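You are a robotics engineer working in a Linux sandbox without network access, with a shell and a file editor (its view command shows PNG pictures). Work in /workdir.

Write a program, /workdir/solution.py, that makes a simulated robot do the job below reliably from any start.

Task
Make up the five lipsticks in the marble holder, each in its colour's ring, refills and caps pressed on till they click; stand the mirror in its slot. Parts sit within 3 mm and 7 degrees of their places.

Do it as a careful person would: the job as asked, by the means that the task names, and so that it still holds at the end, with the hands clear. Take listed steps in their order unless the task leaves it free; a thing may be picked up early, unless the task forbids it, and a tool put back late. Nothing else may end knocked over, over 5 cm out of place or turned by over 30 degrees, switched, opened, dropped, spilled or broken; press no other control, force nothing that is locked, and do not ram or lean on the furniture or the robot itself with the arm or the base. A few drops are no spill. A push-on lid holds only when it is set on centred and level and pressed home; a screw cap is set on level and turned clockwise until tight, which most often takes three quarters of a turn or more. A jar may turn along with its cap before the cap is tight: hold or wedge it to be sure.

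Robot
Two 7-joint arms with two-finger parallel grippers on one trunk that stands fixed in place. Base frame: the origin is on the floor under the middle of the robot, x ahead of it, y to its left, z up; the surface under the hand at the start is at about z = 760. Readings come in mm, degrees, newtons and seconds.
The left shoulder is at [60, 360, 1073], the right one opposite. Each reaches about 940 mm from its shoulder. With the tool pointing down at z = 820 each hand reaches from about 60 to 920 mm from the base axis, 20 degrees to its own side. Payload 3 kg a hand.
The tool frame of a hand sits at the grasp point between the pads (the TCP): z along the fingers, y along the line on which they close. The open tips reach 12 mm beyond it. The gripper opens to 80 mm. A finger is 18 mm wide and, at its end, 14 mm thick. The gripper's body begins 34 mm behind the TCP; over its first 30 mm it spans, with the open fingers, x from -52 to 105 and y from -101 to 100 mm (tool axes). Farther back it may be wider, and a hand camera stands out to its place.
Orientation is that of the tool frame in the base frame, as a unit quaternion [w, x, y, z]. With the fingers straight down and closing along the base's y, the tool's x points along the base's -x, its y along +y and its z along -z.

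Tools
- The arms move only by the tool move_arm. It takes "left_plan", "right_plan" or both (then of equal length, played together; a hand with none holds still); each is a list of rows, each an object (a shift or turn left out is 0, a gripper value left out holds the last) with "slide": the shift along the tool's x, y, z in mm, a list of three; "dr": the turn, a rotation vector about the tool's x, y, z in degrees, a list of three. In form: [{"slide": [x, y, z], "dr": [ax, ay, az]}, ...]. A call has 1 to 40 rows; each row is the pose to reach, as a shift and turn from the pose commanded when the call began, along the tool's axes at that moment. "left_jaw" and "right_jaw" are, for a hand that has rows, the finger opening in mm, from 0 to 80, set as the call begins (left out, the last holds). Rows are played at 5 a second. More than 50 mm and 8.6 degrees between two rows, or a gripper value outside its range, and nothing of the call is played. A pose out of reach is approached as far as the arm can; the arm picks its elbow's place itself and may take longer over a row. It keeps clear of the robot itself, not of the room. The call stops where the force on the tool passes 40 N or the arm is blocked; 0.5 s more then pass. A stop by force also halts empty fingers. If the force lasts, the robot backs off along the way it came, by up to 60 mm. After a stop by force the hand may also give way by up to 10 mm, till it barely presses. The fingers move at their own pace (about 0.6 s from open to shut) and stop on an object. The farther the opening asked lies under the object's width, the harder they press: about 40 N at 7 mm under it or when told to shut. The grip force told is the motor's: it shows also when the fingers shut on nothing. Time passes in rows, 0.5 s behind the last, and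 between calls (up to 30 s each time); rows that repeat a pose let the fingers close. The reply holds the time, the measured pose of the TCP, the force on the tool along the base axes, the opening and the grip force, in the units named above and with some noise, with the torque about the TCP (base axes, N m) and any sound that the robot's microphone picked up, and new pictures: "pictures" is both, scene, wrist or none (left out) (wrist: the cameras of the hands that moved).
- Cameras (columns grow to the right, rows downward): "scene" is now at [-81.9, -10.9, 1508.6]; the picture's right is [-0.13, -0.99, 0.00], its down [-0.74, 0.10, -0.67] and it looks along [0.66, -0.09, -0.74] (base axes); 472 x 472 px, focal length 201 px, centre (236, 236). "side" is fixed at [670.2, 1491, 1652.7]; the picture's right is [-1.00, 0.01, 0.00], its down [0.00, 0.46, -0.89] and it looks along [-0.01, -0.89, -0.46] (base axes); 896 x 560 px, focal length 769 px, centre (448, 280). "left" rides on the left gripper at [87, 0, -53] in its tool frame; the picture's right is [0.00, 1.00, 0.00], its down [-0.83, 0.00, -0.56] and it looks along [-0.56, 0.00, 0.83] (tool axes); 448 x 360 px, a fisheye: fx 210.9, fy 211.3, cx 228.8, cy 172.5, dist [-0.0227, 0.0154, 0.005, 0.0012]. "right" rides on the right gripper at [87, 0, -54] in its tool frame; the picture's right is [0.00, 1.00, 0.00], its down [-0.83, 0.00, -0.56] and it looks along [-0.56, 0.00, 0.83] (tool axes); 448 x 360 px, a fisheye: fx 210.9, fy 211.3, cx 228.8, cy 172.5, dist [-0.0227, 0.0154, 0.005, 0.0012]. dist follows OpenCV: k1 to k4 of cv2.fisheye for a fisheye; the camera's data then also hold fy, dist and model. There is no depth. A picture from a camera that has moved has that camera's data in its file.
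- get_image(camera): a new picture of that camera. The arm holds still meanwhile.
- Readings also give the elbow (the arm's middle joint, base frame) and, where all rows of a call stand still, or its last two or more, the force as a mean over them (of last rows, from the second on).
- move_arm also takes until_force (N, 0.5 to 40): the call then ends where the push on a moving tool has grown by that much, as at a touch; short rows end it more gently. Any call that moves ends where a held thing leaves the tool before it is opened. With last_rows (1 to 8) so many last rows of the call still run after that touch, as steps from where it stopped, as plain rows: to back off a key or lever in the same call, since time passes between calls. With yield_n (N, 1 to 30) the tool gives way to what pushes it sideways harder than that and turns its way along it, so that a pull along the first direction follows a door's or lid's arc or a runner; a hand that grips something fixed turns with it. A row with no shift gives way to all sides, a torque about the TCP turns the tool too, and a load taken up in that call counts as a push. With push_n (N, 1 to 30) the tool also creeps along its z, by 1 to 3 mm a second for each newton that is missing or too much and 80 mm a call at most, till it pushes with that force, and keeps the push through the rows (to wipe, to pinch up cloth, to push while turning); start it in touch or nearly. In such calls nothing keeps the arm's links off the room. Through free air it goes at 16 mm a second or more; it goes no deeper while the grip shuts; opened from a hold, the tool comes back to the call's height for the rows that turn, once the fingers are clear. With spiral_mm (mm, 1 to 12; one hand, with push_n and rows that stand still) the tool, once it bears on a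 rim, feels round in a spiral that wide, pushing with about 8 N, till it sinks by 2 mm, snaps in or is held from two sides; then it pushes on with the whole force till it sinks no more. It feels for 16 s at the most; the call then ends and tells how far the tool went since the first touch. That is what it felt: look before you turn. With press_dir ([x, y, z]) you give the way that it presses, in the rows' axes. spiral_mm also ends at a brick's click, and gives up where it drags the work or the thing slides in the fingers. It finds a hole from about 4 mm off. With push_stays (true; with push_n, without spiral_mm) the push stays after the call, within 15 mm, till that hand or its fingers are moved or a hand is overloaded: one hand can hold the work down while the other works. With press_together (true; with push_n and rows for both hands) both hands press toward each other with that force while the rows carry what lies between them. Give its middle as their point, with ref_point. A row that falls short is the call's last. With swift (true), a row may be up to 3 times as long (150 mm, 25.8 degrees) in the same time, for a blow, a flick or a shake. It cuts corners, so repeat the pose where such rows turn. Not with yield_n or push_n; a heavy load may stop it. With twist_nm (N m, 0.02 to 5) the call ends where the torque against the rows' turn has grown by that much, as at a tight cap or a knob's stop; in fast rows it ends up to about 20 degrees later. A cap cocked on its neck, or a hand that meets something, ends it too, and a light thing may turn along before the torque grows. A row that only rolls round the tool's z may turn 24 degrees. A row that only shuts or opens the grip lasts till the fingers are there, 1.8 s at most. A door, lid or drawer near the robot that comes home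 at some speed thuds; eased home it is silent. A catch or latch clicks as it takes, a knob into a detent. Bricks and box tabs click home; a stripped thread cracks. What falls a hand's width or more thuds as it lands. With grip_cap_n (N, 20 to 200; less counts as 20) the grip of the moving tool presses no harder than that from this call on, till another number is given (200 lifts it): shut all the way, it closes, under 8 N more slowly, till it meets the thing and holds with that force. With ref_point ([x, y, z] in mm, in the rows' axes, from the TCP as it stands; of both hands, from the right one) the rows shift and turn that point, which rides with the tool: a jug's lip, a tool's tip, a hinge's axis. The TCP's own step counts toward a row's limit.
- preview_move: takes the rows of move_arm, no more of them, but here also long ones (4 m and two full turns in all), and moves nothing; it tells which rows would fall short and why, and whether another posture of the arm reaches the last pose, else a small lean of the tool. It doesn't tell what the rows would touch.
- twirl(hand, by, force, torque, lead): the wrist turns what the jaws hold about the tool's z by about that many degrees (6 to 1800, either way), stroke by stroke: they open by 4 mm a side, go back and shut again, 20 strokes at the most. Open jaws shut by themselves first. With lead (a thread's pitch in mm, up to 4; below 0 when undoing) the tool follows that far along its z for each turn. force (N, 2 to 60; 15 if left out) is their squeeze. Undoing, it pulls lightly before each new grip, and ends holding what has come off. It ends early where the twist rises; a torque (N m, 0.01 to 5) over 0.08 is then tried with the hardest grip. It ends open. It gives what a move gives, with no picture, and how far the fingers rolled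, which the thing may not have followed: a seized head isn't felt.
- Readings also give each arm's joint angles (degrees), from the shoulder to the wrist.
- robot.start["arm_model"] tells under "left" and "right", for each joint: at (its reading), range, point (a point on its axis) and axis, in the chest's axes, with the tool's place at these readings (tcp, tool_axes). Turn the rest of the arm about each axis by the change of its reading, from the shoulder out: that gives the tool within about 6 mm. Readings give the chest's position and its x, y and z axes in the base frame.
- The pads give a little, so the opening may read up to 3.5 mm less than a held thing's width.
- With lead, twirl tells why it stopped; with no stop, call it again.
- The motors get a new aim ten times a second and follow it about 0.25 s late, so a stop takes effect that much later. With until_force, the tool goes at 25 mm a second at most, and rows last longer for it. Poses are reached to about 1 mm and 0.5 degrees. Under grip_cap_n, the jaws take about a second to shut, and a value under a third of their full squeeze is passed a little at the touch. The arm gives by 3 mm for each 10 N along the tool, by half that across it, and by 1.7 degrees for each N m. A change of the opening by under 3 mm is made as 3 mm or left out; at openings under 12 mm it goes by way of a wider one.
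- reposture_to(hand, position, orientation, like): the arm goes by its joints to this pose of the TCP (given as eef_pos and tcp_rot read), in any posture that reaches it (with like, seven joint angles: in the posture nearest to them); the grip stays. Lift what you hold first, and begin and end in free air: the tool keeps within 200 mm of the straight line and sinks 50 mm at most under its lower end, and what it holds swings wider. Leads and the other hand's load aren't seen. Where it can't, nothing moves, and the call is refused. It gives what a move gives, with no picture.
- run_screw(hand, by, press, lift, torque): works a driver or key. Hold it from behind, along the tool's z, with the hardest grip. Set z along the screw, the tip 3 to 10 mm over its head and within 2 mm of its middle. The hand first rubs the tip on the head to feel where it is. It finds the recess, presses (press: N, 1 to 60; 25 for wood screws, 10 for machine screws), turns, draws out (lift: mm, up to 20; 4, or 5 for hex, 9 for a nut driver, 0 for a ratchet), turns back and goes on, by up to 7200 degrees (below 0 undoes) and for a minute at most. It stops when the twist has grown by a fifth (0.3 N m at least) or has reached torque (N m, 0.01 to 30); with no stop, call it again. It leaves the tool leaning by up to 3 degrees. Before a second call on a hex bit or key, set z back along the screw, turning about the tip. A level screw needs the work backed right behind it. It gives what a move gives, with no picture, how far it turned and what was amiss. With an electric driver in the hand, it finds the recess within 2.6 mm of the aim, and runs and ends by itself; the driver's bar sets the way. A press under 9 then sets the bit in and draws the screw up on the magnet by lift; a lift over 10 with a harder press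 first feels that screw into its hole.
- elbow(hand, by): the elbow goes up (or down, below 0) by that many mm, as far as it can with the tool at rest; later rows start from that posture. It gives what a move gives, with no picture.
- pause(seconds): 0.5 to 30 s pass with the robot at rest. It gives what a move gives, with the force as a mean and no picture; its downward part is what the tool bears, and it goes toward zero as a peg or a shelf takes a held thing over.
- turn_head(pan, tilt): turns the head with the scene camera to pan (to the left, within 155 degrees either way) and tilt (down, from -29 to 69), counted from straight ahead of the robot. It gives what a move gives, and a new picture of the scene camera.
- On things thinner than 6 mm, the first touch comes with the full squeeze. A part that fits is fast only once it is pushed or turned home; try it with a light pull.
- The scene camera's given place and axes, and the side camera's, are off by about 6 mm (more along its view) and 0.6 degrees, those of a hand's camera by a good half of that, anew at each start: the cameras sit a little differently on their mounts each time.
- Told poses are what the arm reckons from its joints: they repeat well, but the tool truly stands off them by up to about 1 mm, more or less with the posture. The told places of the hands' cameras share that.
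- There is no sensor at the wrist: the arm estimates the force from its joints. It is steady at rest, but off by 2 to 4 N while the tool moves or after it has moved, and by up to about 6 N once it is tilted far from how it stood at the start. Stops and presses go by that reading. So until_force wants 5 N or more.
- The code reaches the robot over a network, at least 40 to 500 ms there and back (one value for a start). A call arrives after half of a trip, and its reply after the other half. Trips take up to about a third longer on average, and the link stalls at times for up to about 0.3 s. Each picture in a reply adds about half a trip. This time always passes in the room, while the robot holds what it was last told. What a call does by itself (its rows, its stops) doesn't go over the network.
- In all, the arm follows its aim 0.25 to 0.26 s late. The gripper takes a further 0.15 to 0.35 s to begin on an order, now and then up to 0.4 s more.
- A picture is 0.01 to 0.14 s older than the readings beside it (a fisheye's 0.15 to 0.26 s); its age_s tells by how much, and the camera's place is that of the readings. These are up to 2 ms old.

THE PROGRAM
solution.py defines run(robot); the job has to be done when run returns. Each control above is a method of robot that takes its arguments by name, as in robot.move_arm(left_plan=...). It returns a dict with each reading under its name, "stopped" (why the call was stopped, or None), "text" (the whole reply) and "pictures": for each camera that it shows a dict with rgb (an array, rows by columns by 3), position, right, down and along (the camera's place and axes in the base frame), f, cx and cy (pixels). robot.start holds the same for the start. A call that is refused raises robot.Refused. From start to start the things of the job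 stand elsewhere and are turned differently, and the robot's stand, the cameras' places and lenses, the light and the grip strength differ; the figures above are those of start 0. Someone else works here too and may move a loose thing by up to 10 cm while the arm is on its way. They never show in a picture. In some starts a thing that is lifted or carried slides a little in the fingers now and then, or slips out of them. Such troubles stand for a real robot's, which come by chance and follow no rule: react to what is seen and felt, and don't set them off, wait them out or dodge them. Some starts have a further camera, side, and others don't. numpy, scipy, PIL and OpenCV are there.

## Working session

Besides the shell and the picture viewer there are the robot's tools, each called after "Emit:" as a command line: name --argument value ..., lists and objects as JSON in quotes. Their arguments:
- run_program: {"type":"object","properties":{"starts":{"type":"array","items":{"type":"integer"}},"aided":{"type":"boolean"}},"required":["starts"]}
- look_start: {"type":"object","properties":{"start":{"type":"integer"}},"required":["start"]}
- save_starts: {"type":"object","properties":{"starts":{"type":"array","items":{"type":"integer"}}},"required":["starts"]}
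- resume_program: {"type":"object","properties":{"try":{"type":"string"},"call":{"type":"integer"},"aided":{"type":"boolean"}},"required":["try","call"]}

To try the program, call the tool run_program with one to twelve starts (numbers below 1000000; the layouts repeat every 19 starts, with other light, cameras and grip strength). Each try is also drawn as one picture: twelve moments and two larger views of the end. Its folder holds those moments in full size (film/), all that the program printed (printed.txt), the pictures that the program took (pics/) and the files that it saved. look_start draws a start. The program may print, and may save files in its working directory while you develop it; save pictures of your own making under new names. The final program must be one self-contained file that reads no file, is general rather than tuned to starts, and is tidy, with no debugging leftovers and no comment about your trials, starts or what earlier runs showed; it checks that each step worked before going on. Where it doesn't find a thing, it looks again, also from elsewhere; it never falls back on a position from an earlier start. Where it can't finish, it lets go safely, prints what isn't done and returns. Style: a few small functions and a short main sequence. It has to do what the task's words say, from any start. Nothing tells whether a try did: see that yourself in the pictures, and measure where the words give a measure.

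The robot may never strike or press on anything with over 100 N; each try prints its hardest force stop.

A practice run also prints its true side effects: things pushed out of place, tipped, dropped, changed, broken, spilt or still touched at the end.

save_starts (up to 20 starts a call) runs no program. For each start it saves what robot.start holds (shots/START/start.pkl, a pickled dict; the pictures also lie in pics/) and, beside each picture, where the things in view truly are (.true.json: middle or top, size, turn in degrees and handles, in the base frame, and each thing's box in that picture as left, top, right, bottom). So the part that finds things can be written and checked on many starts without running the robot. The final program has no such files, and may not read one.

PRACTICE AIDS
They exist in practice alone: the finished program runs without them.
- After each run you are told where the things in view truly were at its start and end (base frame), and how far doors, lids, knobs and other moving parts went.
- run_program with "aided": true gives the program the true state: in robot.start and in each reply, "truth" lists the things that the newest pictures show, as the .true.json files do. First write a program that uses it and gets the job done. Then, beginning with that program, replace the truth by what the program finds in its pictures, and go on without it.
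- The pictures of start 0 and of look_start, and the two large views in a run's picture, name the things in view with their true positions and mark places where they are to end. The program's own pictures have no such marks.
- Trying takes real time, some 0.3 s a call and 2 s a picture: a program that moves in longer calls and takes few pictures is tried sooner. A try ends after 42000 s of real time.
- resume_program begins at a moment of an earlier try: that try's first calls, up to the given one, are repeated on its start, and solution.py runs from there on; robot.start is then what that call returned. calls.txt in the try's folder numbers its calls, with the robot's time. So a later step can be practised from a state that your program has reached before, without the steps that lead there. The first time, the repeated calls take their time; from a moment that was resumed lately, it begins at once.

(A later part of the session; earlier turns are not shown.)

Emit:
run_program --starts '[121,122,123,124,125,126,127]'

```text
start 121: the program ran to its end; ended at 1668 s after 727 calls; force stops 0; side effects: none; picture: runs/036_start121/film.png
truly, at the start (base frame, mm): lipstick holder middle [452.0, 42.0, 773.0], turned -87.0 degrees; red lipstick case middle [401.0, 446.0, 785.0], turned 77.0 degrees; pink lipstick case middle [467.0, -313.0, 785.0], turned 134.0 degrees; orange lipstick case middle [417.0, 307.0, 785.0], turned -171.0 degrees; purple lipstick case middle [501.0, -366.0, 785.0], turned -23.0 degrees; brown lipstick case middle [517.0, 336.0, 785.0], turned -94.0 degrees; two-sided mirror middle [518.0, -280.0, 807.0], turned -90.0 degrees; red lipstick refill middle [510.0, -200.0, 773.0], turned 24.0 degrees; pink lipstick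 refill middle [541.0, 381.0, 773.0], turned -10.0 degrees; orange lipstick refill middle [413.0, -141.0, 768.0], turned -109.0 degrees; purple lipstick refill middle [433.0, 483.0, 768.0], turned 73.0 degrees; brown lipstick refill middle [493.0, 261.0, 773.0], turned 115.0 degrees; red lipstick cap middle [590.0, 494.0, 771.0], turned 28.0 degrees; pink lipstick cap middle [583.0, -170.0, 771.0], turned 87.0 degrees; orange lipstick cap middle [400.0, 387.0, 776.0], turned -114.0 degrees; purple lipstick cap middle [413.0, -336.0, 776.0], turned -113.0 degrees
truly, at the end (base frame, mm): lipstick holder middle [452.0, 42.0, 773.0], turned -87.0 degrees; red lipstick case middle [437.0, 129.0, 788.0], turned 62.0 degrees; pink lipstick case middle [439.0, 85.0, 788.0], turned -112.0 degrees; orange lipstick case middle [442.0, 42.0, 788.0], turned 109.0 degrees; purple lipstick case middle [444.0, -2.0, 788.0], turned 149.0 degrees; brown lipstick case middle [447.0, -46.0, 788.0], turned 176.0 degrees; two-sided mirror middle [483.0, 43.0, 810.0], turned -87.0 degrees; red lipstick refill middle [437.0, 129.0, 822.0], turned 174.0 degrees; pink lipstick refill middle [439.0, 85.0, 822.0], turned 173.0 degrees; orange lipstick refill middle [442.0, 42.0, 822.0], turned 153.0 degrees; purple lipstick refill middle [444.0, -2.0, 822.0], turned 149.0 degrees; brown lipstick refill middle [447.0, -46.0, 822.0], turned -167.0 degrees; red lipstick cap middle [437.0, 129.0, 825.0], turned -15.0 degrees; pink lipstick cap middle [439.0, 85.0, 825.0], turned -175.0 degrees; orange lipstick cap middle [442.0, 42.0, 825.0], turned 179.0 degrees; purple lipstick cap middle [444.0, -2.0, 825.0], turned -175.0 degrees
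Trouble: the fingers missed the purple refill.
The five lipsticks are made up and the mirror is in its slot.

start 122: the program ran to its end; ended at 2552 s after 1023 calls; force stops 0; side effects: lip refill orange on the floor; picture: runs/036_start122/film.png
truly, at the start (base frame, mm): lipstick holder middle [485.0, -89.0, 773.0], turned 98.0 degrees; red lipstick case middle [493.0, 326.0, 780.0], turned -133.0 degrees; pink lipstick case middle [546.0, -529.0, 785.0], turned 29.0 degrees; orange lipstick case middle [389.0, 146.0, 785.0], turned -35.0 degrees; purple lipstick case middle [486.0, -406.0, 785.0], turned 89.0 degrees; brown lipstick case middle [389.0, 228.0, 785.0], turned 172.0 degrees; two-sided mirror middle [529.0, -423.0, 807.0], turned -91.0 degrees; red lipstick refill middle [489.0, -443.0, 773.0], turned -22.0 degrees; pink lipstick refill middle [414.0, 276.0, 773.0], turned -35.0 degrees; orange lipstick refill middle [357.0, -524.0, 768.0], turned 83.0 degrees; purple lipstick refill middle [517.0, 82.0, 788.0], turned -47.0 degrees; brown lipstick refill middle [448.0, 131.0, 773.0], turned 31.0 degrees; red lipstick cap middle [436.0, 76.0, 776.0], turned -97.0 degrees; pink lipstick cap middle [459.0, -523.0, 776.0], turned 171.0 degrees; orange lipstick cap middle [486.0, 139.0, 776.0], turned 57.0 degrees; purple lipstick cap middle [458.0, -325.0, 776.0], turned -154.0 degrees
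truly, at the end (base frame, mm): lipstick holder middle [485.0, -89.0, 773.0], turned 98.0 degrees; red lipstick case middle [507.0, -175.0, 788.0], turned 155.0 degrees; pink lipstick case middle [501.0, -131.0, 788.0], turned -136.0 degrees; orange lipstick case middle [495.0, -87.0, 788.0], turned 12.0 degrees; purple lipstick case middle [489.0, -44.0, 788.0], turned 20.0 degrees; brown lipstick case middle [483.0, 0.0, 788.0], turned 154.0 degrees; two-sided mirror middle [455.0, -94.0, 810.0], turned -82.0 degrees; pink lipstick refill middle [501.0, -131.0, 822.0], turned 179.0 degrees; orange lipstick refill middle [1038.0, -280.0, 8.0], turned -119.0 degrees; purple lipstick refill middle [489.0, -44.0, 822.0], turned 89.0 degrees; brown lipstick refill middle [483.0, 1.0, 822.0], turned -117.0 degrees; red lipstick cap middle [507.0, -175.0, 825.0], turned 121.0 degrees; pink lipstick cap middle [501.0, -131.0, 825.0], turned -165.0 degrees; orange lipstick cap middle [486.0, 138.0, 776.0], turned 147.0 degrees; purple lipstick cap middle [489.0, -44.0, 825.0], turned -170.0 degrees; brown lipstick cap middle [483.0, 1.0, 825.0], turned -176.0 degrees
Trouble: the purple refill doesn't go in.
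Trouble: no refill shows.
Trouble: no refill shows.
Trouble: no refill shows.
Trouble: no refill shows.
Trouble: no refill shows.
Trouble: no refill shows.
Trouble: no refill shows.
Trouble: no refill shows.
Trouble: no refill shows.
Trouble: the fingers met something.
Not done: the orange refill isn't in; the orange cap isn't in.

start 123: the program ran to its end; ended at 1516 s after 689 calls; force stops 0; side effects: none; picture: runs/036_start123/film.png
truly, at the start (base frame, mm): lipstick holder middle [688.0, -59.0, 773.0], turned -78.0 degrees; red lipstick case middle [764.0, 102.0, 780.0], turned 42.0 degrees; pink lipstick case middle [722.0, -311.0, 785.0], turned -1.0 degrees; orange lipstick case middle [695.0, 208.0, 785.0], turned 60.0 degrees; purple lipstick case middle [660.0, -457.0, 785.0], turned -62.0 degrees; brown lipstick case middle [789.0, 322.0, 785.0], turned -33.0 degrees; two-sided mirror middle [773.0, -349.0, 807.0], turned -89.0 degrees; red lipstick refill middle [694.0, -388.0, 773.0], turned 52.0 degrees; pink lipstick refill middle [605.0, 242.0, 768.0], turned 154.0 degrees; orange lipstick refill middle [610.0, -426.0, 768.0], turned 70.0 degrees; purple lipstick refill middle [678.0, 313.0, 773.0], turned -73.0 degrees; brown lipstick refill middle [818.0, 116.0, 768.0], turned 3.0 degrees; red lipstick cap middle [613.0, 384.0, 771.0], turned 86.0 degrees; pink lipstick cap middle [674.0, -250.0, 776.0], turned -18.0 degrees; orange lipstick cap middle [696.0, 264.0, 776.0], turned 9.0 degrees; purple lipstick cap middle [669.0, -313.0, 776.0], turned -116.0 degrees
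truly, at the end (base frame, mm): lipstick holder middle [688.0, -59.0, 773.0], turned -78.0 degrees; red lipstick case middle [659.0, 25.0, 788.0], turned -23.0 degrees; pink lipstick case middle [668.0, -17.0, 788.0], turned -68.0 degrees; orange lipstick case middle [678.0, -61.0, 788.0], turned -14.0 degrees; purple lipstick case middle [687.0, -104.0, 788.0], turned 7.0 degrees; brown lipstick case middle [697.0, -147.0, 788.0], turned -127.0 degrees; two-sided mirror middle [718.0, -53.0, 810.0], turned -77.0 degrees; red lipstick refill middle [659.0, 25.0, 822.0], turned -177.0 degrees; pink lipstick refill middle [668.0, -17.0, 822.0], turned 179.0 degrees; orange lipstick refill middle [678.0, -61.0, 822.0], turned -158.0 degrees; purple lipstick refill middle [687.0, -104.0, 822.0], turned 174.0 degrees; brown lipstick refill middle [697.0, -147.0, 822.0], turned -158.0 degrees; red lipstick cap middle [659.0, 25.0, 825.0], turned 157.0 degrees; pink lipstick cap middle [668.0, -17.0, 825.0], turned -170.0 degrees; orange lipstick cap middle [678.0, -61.0, 825.0], turned -170.0 degrees; purple lipstick cap middle [687.0, -104.0, 825.0], turned 65.0 degrees
The five lipsticks are made up and the mirror is in its slot.

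start 124: the program ran to its end; ended at 2214 s after 844 calls; force stops 0; side effects: none; picture: runs/036_start124/film.png
truly, at the start (base frame, mm): lipstick holder middle [515.0, -104.0, 773.0], turned -102.0 degrees; red lipstick case middle [518.0, 299.0, 785.0], turned 165.0 degrees; pink lipstick case middle [497.0, -293.0, 780.0], turned 1.0 degrees; orange lipstick case middle [634.0, 244.0, 778.0], turned -152.0 degrees; purple lipstick case middle [486.0, -482.0, 785.0], turned 145.0 degrees; brown lipstick case middle [438.0, 143.0, 785.0], turned -169.0 degrees; two-sided mirror middle [568.0, -430.0, 807.0], turned -90.0 degrees; red lipstick refill middle [533.0, -441.0, 773.0], turned 38.0 degrees; pink lipstick refill middle [583.0, 154.0, 773.0], turned -163.0 degrees; orange lipstick refill middle [407.0, -471.0, 768.0], turned 164.0 degrees; purple lipstick refill middle [500.0, 183.0, 773.0], turned 165.0 degrees; brown lipstick refill middle [524.0, 236.0, 773.0], turned 107.0 degrees; red lipstick cap middle [585.0, 97.0, 776.0], turned -86.0 degrees; pink lipstick cap middle [454.0, -322.0, 776.0], turned -180.0 degrees; orange lipstick cap middle [535.0, 136.0, 776.0], turned 150.0 degrees; purple lipstick cap middle [549.0, -352.0, 776.0], turned -127.0 degrees
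truly, at the end (base frame, mm): lipstick holder middle [515.0, -104.0, 773.0], turned -102.0 degrees; red lipstick case middle [524.0, -15.0, 788.0], turned 74.0 degrees; pink lipstick case middle [514.0, -58.0, 788.0], turned 50.0 degrees; orange lipstick case middle [505.0, -102.0, 788.0], turned 179.0 degrees; purple lipstick case middle [495.0, -145.0, 788.0], turned 162.0 degrees; brown lipstick case middle [487.0, -188.0, 788.0], turned -137.0 degrees; two-sided mirror middle [545.0, -111.0, 810.0], turned -102.0 degrees; red lipstick refill middle [524.0, -15.0, 822.0], turned -178.0 degrees; pink lipstick refill middle [514.0, -58.0, 822.0], turned 164.0 degrees; orange lipstick refill middle [505.0, -102.0, 822.0], turned -133.0 degrees; purple lipstick refill middle [495.0, -145.0, 822.0], turned 174.0 degrees; brown lipstick refill middle [487.0, -188.0, 822.0], turned 176.0 degrees; red lipstick cap middle [524.0, -15.0, 825.0], turned 170.0 degrees; pink lipstick cap middle [514.0, -58.0, 825.0], turned 170.0 degrees; orange lipstick cap middle [505.0, -102.0, 825.0], turned 173.0 degrees; purple lipstick cap middle [495.0, -145.0, 825.0], turned 23.0 degrees
Trouble: the fingers missed the red case.
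Trouble: the orange case has swung so far in the fingers that the hands would meet.
The five lipsticks are made up and the mirror is in its slot.

start 125: the program ran to its end; ended at 1530 s after 683 calls; force stops 0; side effects: none; picture: runs/036_start125/film.png
truly, at the start (base frame, mm): lipstick holder middle [646.0, -35.0, 773.0], turned 89.0 degrees; red lipstick case middle [699.0, 342.0, 785.0], turned -36.0 degrees; pink lipstick case middle [640.0, -386.0, 785.0], turned -40.0 degrees; orange lipstick case middle [722.0, 246.0, 785.0], turned -93.0 degrees; purple lipstick case middle [606.0, -192.0, 780.0], turned 161.0 degrees; brown lipstick case middle [620.0, 408.0, 785.0], turned -96.0 degrees; two-sided mirror middle [718.0, -330.0, 807.0], turned -90.0 degrees; red lipstick refill middle [596.0, -336.0, 773.0], turned -20.0 degrees; pink lipstick refill middle [584.0, 361.0, 773.0], turned -3.0 degrees; orange lipstick refill middle [688.0, -274.0, 773.0], turned 17.0 degrees; purple lipstick refill middle [760.0, 162.0, 768.0], turned 121.0 degrees; brown lipstick refill middle [583.0, 263.0, 773.0], turned -18.0 degrees; red lipstick cap middle [607.0, 324.0, 776.0], turned -79.0 degrees; pink lipstick cap middle [633.0, -429.0, 776.0], turned 163.0 degrees; orange lipstick cap middle [713.0, 292.0, 776.0], turned -165.0 degrees; purple lipstick cap middle [774.0, -386.0, 771.0], turned -68.0 degrees
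truly, at the end (base frame, mm): lipstick holder middle [646.0, -35.0, 773.0], turned 89.0 degrees; red lipstick case middle [655.0, -123.0, 788.0], turned 3.0 degrees; pink lipstick case middle [655.0, -79.0, 788.0], turned -6.0 degrees; orange lipstick case middle [656.0, -35.0, 788.0], turned -170.0 degrees; purple lipstick case middle [656.0, 9.0, 788.0], turned -142.0 degrees; brown lipstick case middle [657.0, 53.0, 788.0], turned -176.0 degrees; two-sided mirror middle [615.0, -35.0, 810.0], turned -91.0 degrees; red lipstick refill middle [655.0, -123.0, 822.0], turned -166.0 degrees; pink lipstick refill middle [655.0, -79.0, 822.0], turned 173.0 degrees; orange lipstick refill middle [656.0, -35.0, 822.0], turned -165.0 degrees; purple lipstick refill middle [656.0, 9.0, 822.0], turned 151.0 degrees; brown lipstick refill middle [657.0, 53.0, 822.0], turned 177.0 degrees; red lipstick cap middle [655.0, -123.0, 825.0], turned -180.0 degrees; pink lipstick cap middle [655.0, -79.0, 825.0], turned -177.0 degrees; orange lipstick cap middle [656.0, -35.0, 825.0], turned -180.0 degrees; purple lipstick cap middle [656.0, 9.0, 825.0], turned 180.0 degrees
The five lipsticks are made up and the mirror is in its slot.

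start 126: the program ran to its end; ended at 1777 s after 740 calls; force stops 0; side effects: none; picture: runs/036_start126/film.png
truly, at the start (base frame, mm): lipstick holder middle [518.0, -34.0, 773.0], turned -58.0 degrees; red lipstick case middle [563.0, 428.0, 780.0], turned 135.0 degrees; pink lipstick case middle [560.0, -262.0, 785.0], turned 94.0 degrees; orange lipstick case middle [550.0, 334.0, 785.0], turned 87.0 degrees; purple lipstick case middle [581.0, -326.0, 785.0], turned -143.0 degrees; brown lipstick case middle [594.0, 254.0, 785.0], turned -10.0 degrees; two-sided mirror middle [624.0, -316.0, 807.0], turned -85.0 degrees; red lipstick refill middle [589.0, -219.0, 773.0], turned -77.0 degrees; pink lipstick refill middle [670.0, 342.0, 768.0], turned -19.0 degrees; orange lipstick refill middle [500.0, -367.0, 773.0], turned -2.0 degrees; purple lipstick refill middle [458.0, 411.0, 768.0], turned -156.0 degrees; brown lipstick refill middle [606.0, 182.0, 773.0], turned 158.0 degrees; red lipstick cap middle [503.0, 335.0, 776.0], turned -136.0 degrees; pink lipstick cap middle [518.0, -305.0, 776.0], turned -5.0 degrees; orange lipstick cap middle [674.0, 184.0, 771.0], turned 70.0 degrees; purple lipstick cap middle [652.0, -403.0, 776.0], turned -85.0 degrees
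truly, at the end (base frame, mm): lipstick holder middle [518.0, -34.0, 773.0], turned -58.0 degrees; red lipstick case middle [464.0, 36.0, 788.0], turned 84.0 degrees; pink lipstick case middle [487.0, -2.0, 788.0], turned 35.0 degrees; orange lipstick case middle [509.0, -39.0, 788.0], turned 40.0 degrees; purple lipstick case middle [532.0, -77.0, 788.0], turned -66.0 degrees; brown lipstick case middle [556.0, -115.0, 788.0], turned -56.0 degrees; two-sided mirror middle [544.0, -19.0, 810.0], turned -58.0 degrees; red lipstick refill middle [464.0, 36.0, 822.0], turned -139.0 degrees; pink lipstick refill middle [487.0, -2.0, 822.0], turned 157.0 degrees; orange lipstick refill middle [509.0, -39.0, 822.0], turned -110.0 degrees; purple lipstick refill middle [532.0, -77.0, 822.0], turned -139.0 degrees; brown lipstick refill middle [556.0, -115.0, 822.0], turned -143.0 degrees; red lipstick cap middle [464.0, 36.0, 825.0], turned -157.0 degrees; pink lipstick cap middle [487.0, -2.0, 825.0], turned -145.0 degrees; orange lipstick cap middle [509.0, -39.0, 825.0], turned -158.0 degrees; purple lipstick cap middle [532.0, -77.0, 825.0], turned -131.0 degrees
Trouble: the pink case isn't where it was.
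The five lipsticks are made up and the mirror is in its slot.

start 127: the program ran to its end; ended at 2058 s after 794 calls; force stops 0; side effects: none; picture: runs/036_start127/film.png
truly, at the start (base frame, mm): lipstick holder middle [449.0, 65.0, 773.0], turned -11.0 degrees; red lipstick case middle [451.0, 313.0, 785.0], turned -46.0 degrees; pink lipstick case middle [388.0, -248.0, 785.0], turned 114.0 degrees; orange lipstick case middle [408.0, 249.0, 785.0], turned 150.0 degrees; purple lipstick case middle [442.0, -242.0, 785.0], turned 155.0 degrees; brown lipstick case middle [447.0, 360.0, 785.0], turned 78.0 degrees; two-sided mirror middle [504.0, -303.0, 807.0], turned -95.0 degrees; red lipstick refill middle [480.0, -412.0, 773.0], turned -115.0 degrees; pink lipstick refill middle [352.0, 316.0, 768.0], turned 168.0 degrees; orange lipstick refill middle [574.0, -323.0, 768.0], turned 32.0 degrees; purple lipstick refill middle [568.0, 416.0, 768.0], turned -67.0 degrees; brown lipstick refill middle [361.0, 236.0, 768.0], turned 97.0 degrees; red lipstick cap middle [518.0, 370.0, 792.0], turned -90.0 degrees; pink lipstick cap middle [437.0, -371.0, 776.0], turned -105.0 degrees; orange lipstick cap middle [472.0, 269.0, 776.0], turned -10.0 degrees; purple lipstick cap middle [502.0, -210.0, 776.0], turned -145.0 degrees
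truly, at the end (base frame, mm): lipstick holder middle [449.0, 65.0, 773.0], turned -11.0 degrees; red lipstick case middle [361.0, 73.0, 788.0], turned 47.0 degrees; pink lipstick case middle [405.0, 65.0, 788.0], turned -83.0 degrees; orange lipstick case middle [448.0, 55.0, 788.0], turned 144.0 degrees; purple lipstick case middle [491.0, 48.0, 788.0], turned -24.0 degrees; brown lipstick case middle [534.0, 39.0, 788.0], turned 114.0 degrees; two-sided mirror middle [456.0, 95.0, 810.0], turned -11.0 degrees; red lipstick refill middle [361.0, 73.0, 822.0], turned 100.0 degrees; pink lipstick refill middle [405.0, 65.0, 822.0], turned -47.0 degrees; orange lipstick refill middle [448.0, 55.0, 822.0], turned -106.0 degrees; purple lipstick refill middle [491.0, 48.0, 822.0], turned -112.0 degrees; brown lipstick refill middle [534.0, 39.0, 822.0], turned -162.0 degrees; red lipstick cap middle [361.0, 73.0, 825.0], turned -50.0 degrees; pink lipstick cap middle [405.0, 65.0, 825.0], turned 81.0 degrees; orange lipstick cap middle [448.0, 55.0, 825.0], turned -100.0 degrees; purple lipstick cap middle [491.0, 48.0, 825.0], turned -131.0 degrees
Trouble: the fingers met something.
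The five lipsticks are made up and the mirror is in its slot.
```

```bash
cd /workdir && export OMP_NUM_THREADS=1 OPENBLAS_NUM_THREADS=1 && cat t_end.py && python3 t_end.py 036_start121 036_start122 036_start123 036_start124 036_start125 036_start126 036_start127; ls runs/036_start122 runs/036_start122/film; ls runs/036_start122/pics | wc -l; head -30 runs/036_start122/calls.txt
```

```text
import sys,glob,cv2,numpy as np
ims=[]
for r in sys.argv[1:]:
    f=sorted(glob.glob(f'runs/{r}/pics/*.png'),key=lambda s:int(s.split('/')[-1].split('_')[0]))[-1]
    im=cv2.imread(f)[10:290,84:374].copy(); cv2.putText(im,r[4:],(5,20),0,.6,(0,255,255),2); ims.append(im)
while len(ims)%4: ims.append(0*ims[0])
cv2.imwrite('v/a.png',np.vstack([np.hstack(ims[i:i+4]) for i in range(0,len(ims),4)]))
runs/036_start122:
calls.txt
film
film.png
pics
printed.txt
solution.py

runs/036_start122/film:
00_0s.png
01_57s.png
02_115s.png
03_237s.png
04_373s.png
05_572s.png
06_800s.png
07_990s.png
08_1226s.png
09_1679s.png
10_2081s.png
11_2552s.png
708
1 1.0 s move_arm
2 3.6 s move_arm
3 4.5 s move_arm
4 5.7 s move_arm
5 6.5 s move_arm
6 9.5 s move_arm
7 12.8 s move_arm
8 14.6 s move_arm
9 16.4 s move_arm
10 19.7 s move_arm
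11 23.0 s move_arm
12 24.9 s move_arm
13 26.9 s move_arm
14 29.1 s move_arm
15 32.2 s move_arm
16 35.7 s move_arm
17 38.0 s move_arm
18 40.1 s move_arm
19 42.3 s move_arm
20 44.4 s move_arm
21 45.5 s move_arm
22 48.5 s move_arm
23 57.3 s move_arm
24 61.0 s move_arm
25 63.0 s move_arm
26 64.9 s move_arm
27 68.0 s move_arm
28 71.1 s move_arm
29 72.7 s move_arm
30 74.9 s move_arm
```

View /workdir/runs/036_start122/film.png

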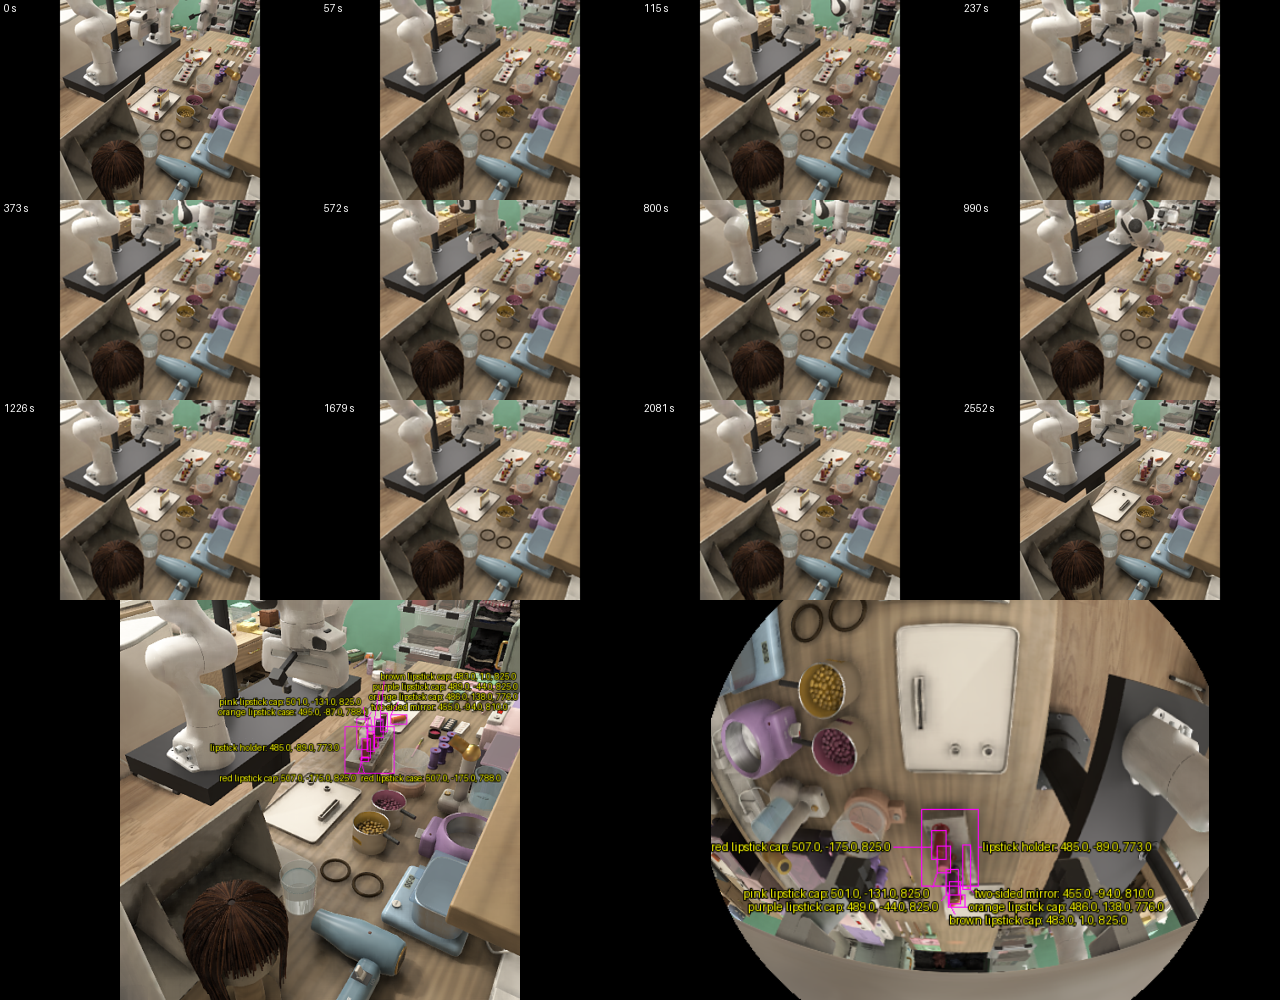

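View /workdir/v/a.png

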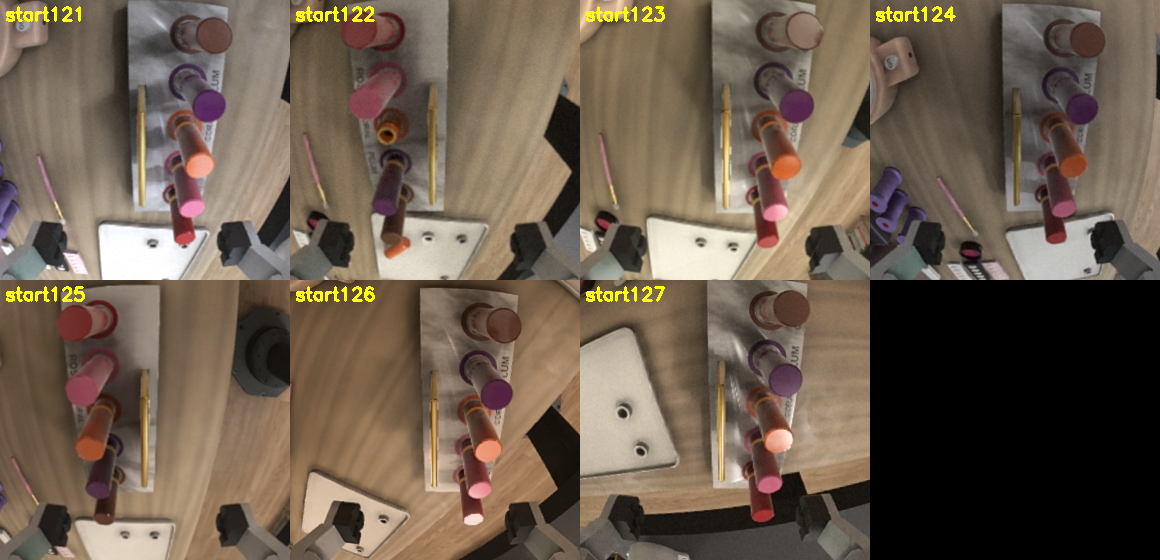

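```bash
cd /workdir && cat runs/036_start122/printed.txt | head -40; ls runs/036_start122/pics | grep png | tr '\n' ' '; echo; cat sheet.py; cat runs/036_start122/pics/$(ls runs/036_start122/pics | grep json | sed -n 50p); grep -v move_arm runs/036_start122/calls.txt | head -60
```

```text
Trouble: the purple refill doesn't go in.
Trouble: no refill shows.
Trouble: no refill shows.
Trouble: no refill shows.
Trouble: no refill shows.
Trouble: no refill shows.
Trouble: no refill shows.
Trouble: no refill shows.
Trouble: no refill shows.
Trouble: no refill shows.
Trouble: the fingers met something.
Not done: the orange refill isn't in; the orange cap isn't in.
000_left.png 000_right.png 000_scene.png 000_side.png 007_left.png 010_left.png 011_left.png 012_left.png 014_left.png 017_left.png 018_left.png 019_left.png 021_left.png 022_left.png 024_left.png 025_left.png 026_left.png 032_right.png 033_right.png 035_right.png 036_right.png 037_right.png 040_right.png 041_right.png 043_right.png 044_right.png 046_right.png 047_right.png 048_right.png 050_right.png 054_left.png 057_left.png 067_left.png 071_left.png 082_left.png 085_right.png 088_right.png 099_right.png 1001_right.png 1003_right.png 1005_right.png 101_right.png 1020_right.png 1022_right.png 1033_left.png 1034_left.png 1045_left.png 1046_left.png 1064_left.png 1067_right.png 1068_right.png 1075_right.png 1076_right.png 1079_right.png 1088_right.png 1089_right.png 1090_right.png 1091_right.png 110_right.png 114_left.png 116_left.png 125_left.png 126_left.png 141_left.png 143_right.png 146_right.png 155_right.png 156_right.png 165_right.png 169_left.png 171_left.png 183_left.png 184_left.png 192_left.png 194_left.png 196_left.png 205_left.png 206_left.png 300_left.png 302_right.png 305_left.png 306_left.png 307_left.png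 309_left.png 310_left.png 311_left.png 312_left.png 313_left.png 317_right.png 318_right.png 320_right.png 321_right.png 322_right.png 323_right.png 324_right.png 325_right.png 330_left.png 332_left.png 342_right.png 343_right.png 353_right.png 354_right.png 366_right.png 369_left.png 371_left.png 383_right.png 384_right.png 393_right.png 394_right.png 407_right.png 410_left.png 412_left.png 430_left.png 432_left.png 443_right.png 444_right.png 453_right.png 455_right.png 470_right.png 472_right.png 475_right.png 495_right.png 497_right.png 509_left.png 510_left.png 519_left.png 522_left.png 537_left.png 539_right.png 541_right.png 550_right.png 551_right.png 552_right.png 553_right.png 554_right.png 555_right.png 556_right.png 557_right.png 563_left.png 565_right.png 568_left.png 569_left.png 570_left.png 571_left.png 572_left.png 573_left.png 574_left.png 575_left.png 580_right.png 581_right.png 582_right.png 583_right.png 584_right.png 585_right.png 586_right.png 587_right.png 592_left.png 594_right.png 597_left.png 598_left.png 599_left.png 600_left.png 602_left.png 603_left.png 604_left.png 605_left.png 606_left.png 607_left.png 608_left.png 609_left.png 610_left.png 614_right.png 615_right.png 616_right.png 617_right.png 618_right.png 619_right.png 620_right.png 622_right.png 623_right.png 624_right.png 625_right.png 626_right.png 627_right.png 632_left.png 634_right.png 637_left.png 638_left.png 639_left.png 640_left.png 641_left.png 643_left.png 644_left.png 645_left.png 649_right.png 650_right.png 651_right.png 652_right.png 653_right.png 654_right.png 655_right.png 656_right.png 661_left.png 663_right.png 666_left.png 667_left.png 669_left.png 670_left.png 671_left.png 672_left.png 673_left.png 674_left.png 678_right.png 679_right.png 680_right.png 681_right.png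 682_right.png 683_right.png 684_right.png 685_right.png 690_left.png 693_right.png 696_left.png 697_left.png 698_left.png 699_left.png 700_left.png 701_left.png 702_left.png 703_left.png 704_left.png 705_left.png 706_left.png 707_left.png 708_left.png 712_right.png 713_right.png 714_right.png 715_right.png 716_right.png 717_right.png 719_right.png 720_right.png 721_right.png 722_right.png 723_right.png 724_right.png 725_right.png 730_left.png 732_right.png 735_left.png 736_left.png 737_left.png 738_left.png 739_left.png 740_left.png 741_left.png 742_left.png 747_right.png 748_right.png 749_right.png 750_right.png 751_right.png 752_right.png 753_right.png 754_right.png 759_left.png 761_right.png 764_left.png 765_left.png 766_left.png 767_left.png 768_left.png 769_left.png 770_left.png 771_left.png 775_right.png 777_right.png 778_right.png 779_right.png 780_right.png 781_right.png 782_right.png 783_right.png 788_left.png 790_right.png 793_left.png 794_left.png 795_left.png 796_left.png 797_left.png 798_left.png 799_left.png 800_left.png 801_left.png 802_left.png 803_left.png 804_left.png 805_left.png 810_right.png 811_right.png 812_right.png 813_right.png 814_right.png 815_right.png 816_right.png 817_right.png 818_right.png 819_right.png 820_right.png 821_right.png 822_right.png 827_left.png 829_left.png 840_right.png 841_right.png 851_right.png 854_right.png 866_right.png 868_right.png 871_right.png 883_left.png 885_right.png 888_left.png 889_left.png 890_left.png 891_left.png 892_left.png 894_left.png 895_left.png 896_left.png 900_right.png 901_right.png 902_right.png 903_right.png 904_right.png 905_right.png 906_right.png 907_right.png 911_right.png 913_right.png 924_left.png 925_left.png 933_left.png 934_left.png 946_left.png 948_left.png 950_left.png 965_left.png 967_left.png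 978_right.png 979_right.png 988_right.png 989_right.png 
import sys
from PIL import Image, ImageDraw
def sheet(files,out,cols=2,scale=2,crop=None):
    ims=[]
    for f in files:
        im=Image.open(f).convert('RGB')
        if crop: im=im.crop(crop)
        im=im.resize((int(im.width*scale),int(im.height*scale)),Image.LANCZOS)
        ImageDraw.Draw(im).text((2,2),f.split('/')[-1],fill=(0,255,0))
        ims.append(im)
    w=max(i.width for i in ims);h=max(i.height for i in ims)
    W=Image.new('RGB',(w*cols,h*((len(ims)+cols-1)//cols)))
    for i,m in enumerate(ims): W.paste(m,((i%cols)*w,(i//cols)*h))
    W.save(out)
if __name__=='__main__':
    out,cols,scale,crop=sys.argv[1],int(sys.argv[2]),float(sys.argv[3]),sys.argv[4]
    sheet(sys.argv[5:],out,cols,scale,None if crop=='-' else tuple(map(int,crop.split(','))))
{"position": [441.8, -438.0, 973.5], "right": [-0.1587, 0.9874, 0.0004], "down": [0.8149, 0.1307, 0.5647], "along": [0.5575, 0.09, -0.8253], "f": 210.9, "cx": 228.8, "cy": 172.5, "fy": 211.3, "dist": [-0.0227, 0.0154, 0.005, 0.0012], "model": "fisheye", "age_s": 0.24}43 113.0 s preview_move
67 169.8 s preview_move
91 220.1 s preview_move
117 271.8 s preview_move
142 325.5 s preview_move
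162 371.9 s preview_move
257 519.8 s reposture_to
288 613.7 s preview_move
306 652.6 s reposture_to
325 693.0 s preview_move
364 775.9 s preview_move
383 828.6 s preview_move
417 896.3 s reposture_to
424 916.6 s preview_move
445 970.7 s preview_move
487 1060.6 s preview_move
759 1919.9 s reposture_to
764 1951.0 s preview_move
805 2035.6 s preview_move
846 2143.1 s preview_move
882 2224.8 s preview_move
899 2270.6 s preview_move
936 2351.2 s preview_move
953 2394.6 s preview_move
972 2434.1 s reposture_to
995 2481.7 s reposture_to
```

```bash
cd /workdir && P=runs/036_start122/pics; python3 sheet.py v/a.png 4 0.9 - $P/035_right.png $P/040_right.png $P/046_right.png $P/050_right.png $P/300_left.png $P/302_right.png $P/305_left.png $P/317_right.png $P/318_right.png $P/320_right.png $P/322_right.png $P/325_right.png; sed -n 185,330p runs/036_start122/calls.txt | awk '{printf "%s:%s:%s  ",$1,$2,substr($4,1,4)}'
```

```text
185:408.1:move  186:410.3:move  187:411.3:move  188:412.2:move  189:414.3:move  190:415.3:move  191:416.1:move  192:418.3:move  193:419.3:move  194:420.1:move  195:422.2:move  196:423.2:move  197:424.0:move  198:426.2:move  199:427.2:move  200:428.0:move  201:430.2:move  202:431.2:move  203:432.0:move  204:434.1:move  205:435.1:move  206:435.9:move  207:437.7:move  208:438.7:move  209:439.6:move  210:441.8:move  211:442.8:move  212:443.9:move  213:445.9:move  214:447.0:move  215:447.8:move  216:450.0:move  217:451.0:move  218:451.8:move  219:454.1:move  220:455.1:move  221:456.1:move  222:457.9:move  223:458.9:move  224:459.7:move  225:462.0:move  226:463.0:move  227:463.9:move  228:466.0:move  229:467.0:move  230:467.8:move  231:469.9:move  232:470.9:move  233:471.7:move  234:473.9:move  235:474.9:move  236:475.7:move  237:477.9:move  238:478.9:move  239:479.7:move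  240:481.9:move  241:482.9:move  242:483.7:move  243:485.9:move  244:486.9:move  245:487.7:move  246:489.3:move  247:490.2:move  248:491.0:move  249:502.2:move  250:503.2:move  251:505.8:move  252:508.3:move  253:510.3:move  254:511.5:move  255:513.3:move  256:517.4:move  257:519.8:repo  258:523.4:move  259:526.7:move  260:530.1:move  261:533.1:move  262:534.0:move  263:537.4:move  264:539.7:move  265:542.9:move  266:546.4:move  267:548.7:move  268:550.8:move  269:553.0:move  270:555.1:move  271:556.2:move  272:559.2:move  273:567.1:move  274:570.2:move  275:572.5:move  276:575.6:move  277:579.0:move  278:581.3:move  279:583.4:move  280:585.7:move  281:587.8:move  282:588.9:move  283:592.1:move  284:606.9:move  285:608.1:move  286:611.0:move  287:612.2:move  288:613.7:prev  289:615.2:move  290:618.8:move  291:621.2:move  292:623.5:move  293:624.7:move  294:626.1:move  295:630.1:move  296:632.3:move  297:633.8:move  298:637.2:move  299:639.1:move  300:640.2:move  301:642.4:move  302:644.4:move  303:646.4:move  304:648.0:move  305:650.5:move  306:652.6:repo  307:655.0:move  308:658.1:move  309:659.1:move  310:659.9:move  311:660.7:move  312:664.5:move  313:665.9:move  314:667.3:move  315:668.7:move  316:669.8:move  317:671.8:move  318:673.4:move  319:676.6:move  320:683.5:move  321:686.1:move  322:687.3:move  323:690.3:move  324:691.5:move  325:693.0:prev  326:694.5:move  327:698.0:move  328:700.4:move  329:702.4:move  330:703.6:move  
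```

View /workdir/v/a.png

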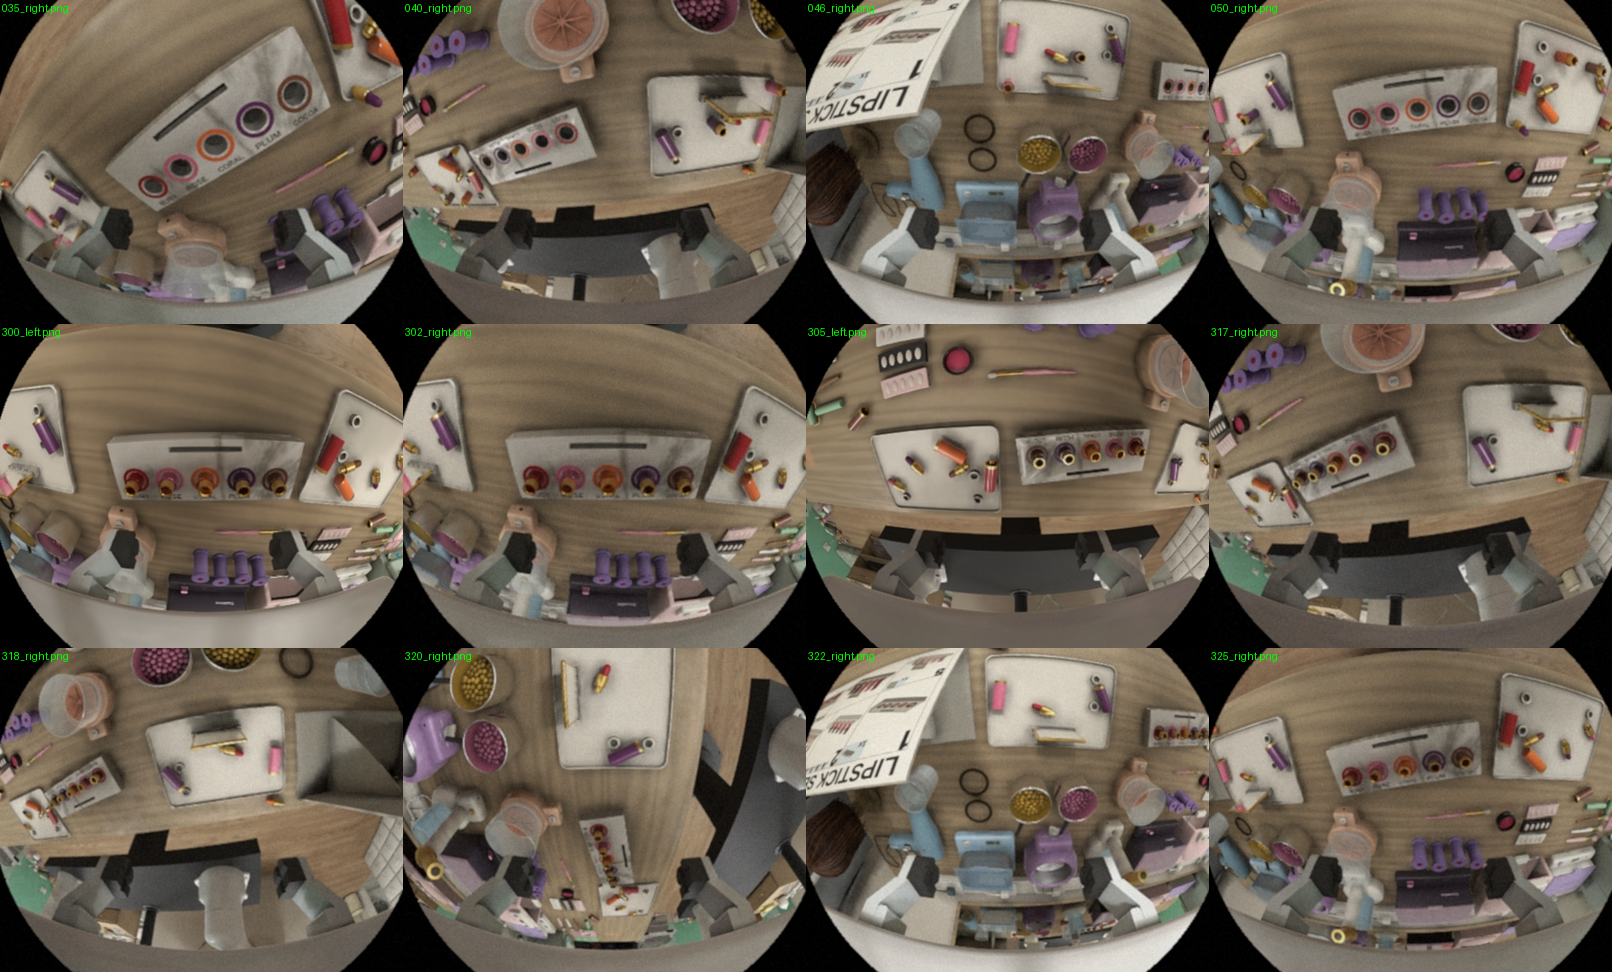

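```bash
cd /workdir && P=runs/036_start122/pics; python3 sheet.py v/a.png 4 0.9 - $P/342_right.png $P/343_right.png $P/353_right.png $P/354_right.png $P/366_right.png $P/383_right.png $P/384_right.png $P/393_right.png $P/394_right.png $P/407_right.png $P/443_right.png $P/444_right.png $P/453_right.png $P/455_right.png $P/470_right.png $P/475_right.png;  python3 sheet.py v/b.png 4 0.9 - $P/495_right.png $P/497_right.png $P/509_left.png $P/519_left.png $P/537_left.png $P/539_right.png $P/541_right.png $P/550_right.png $P/551_right.png $P/552_right.png $P/553_right.png $P/554_right.png $P/555_right.png $P/556_right.png $P/557_right.png $P/580_right.png
```

```text
(no output)
```

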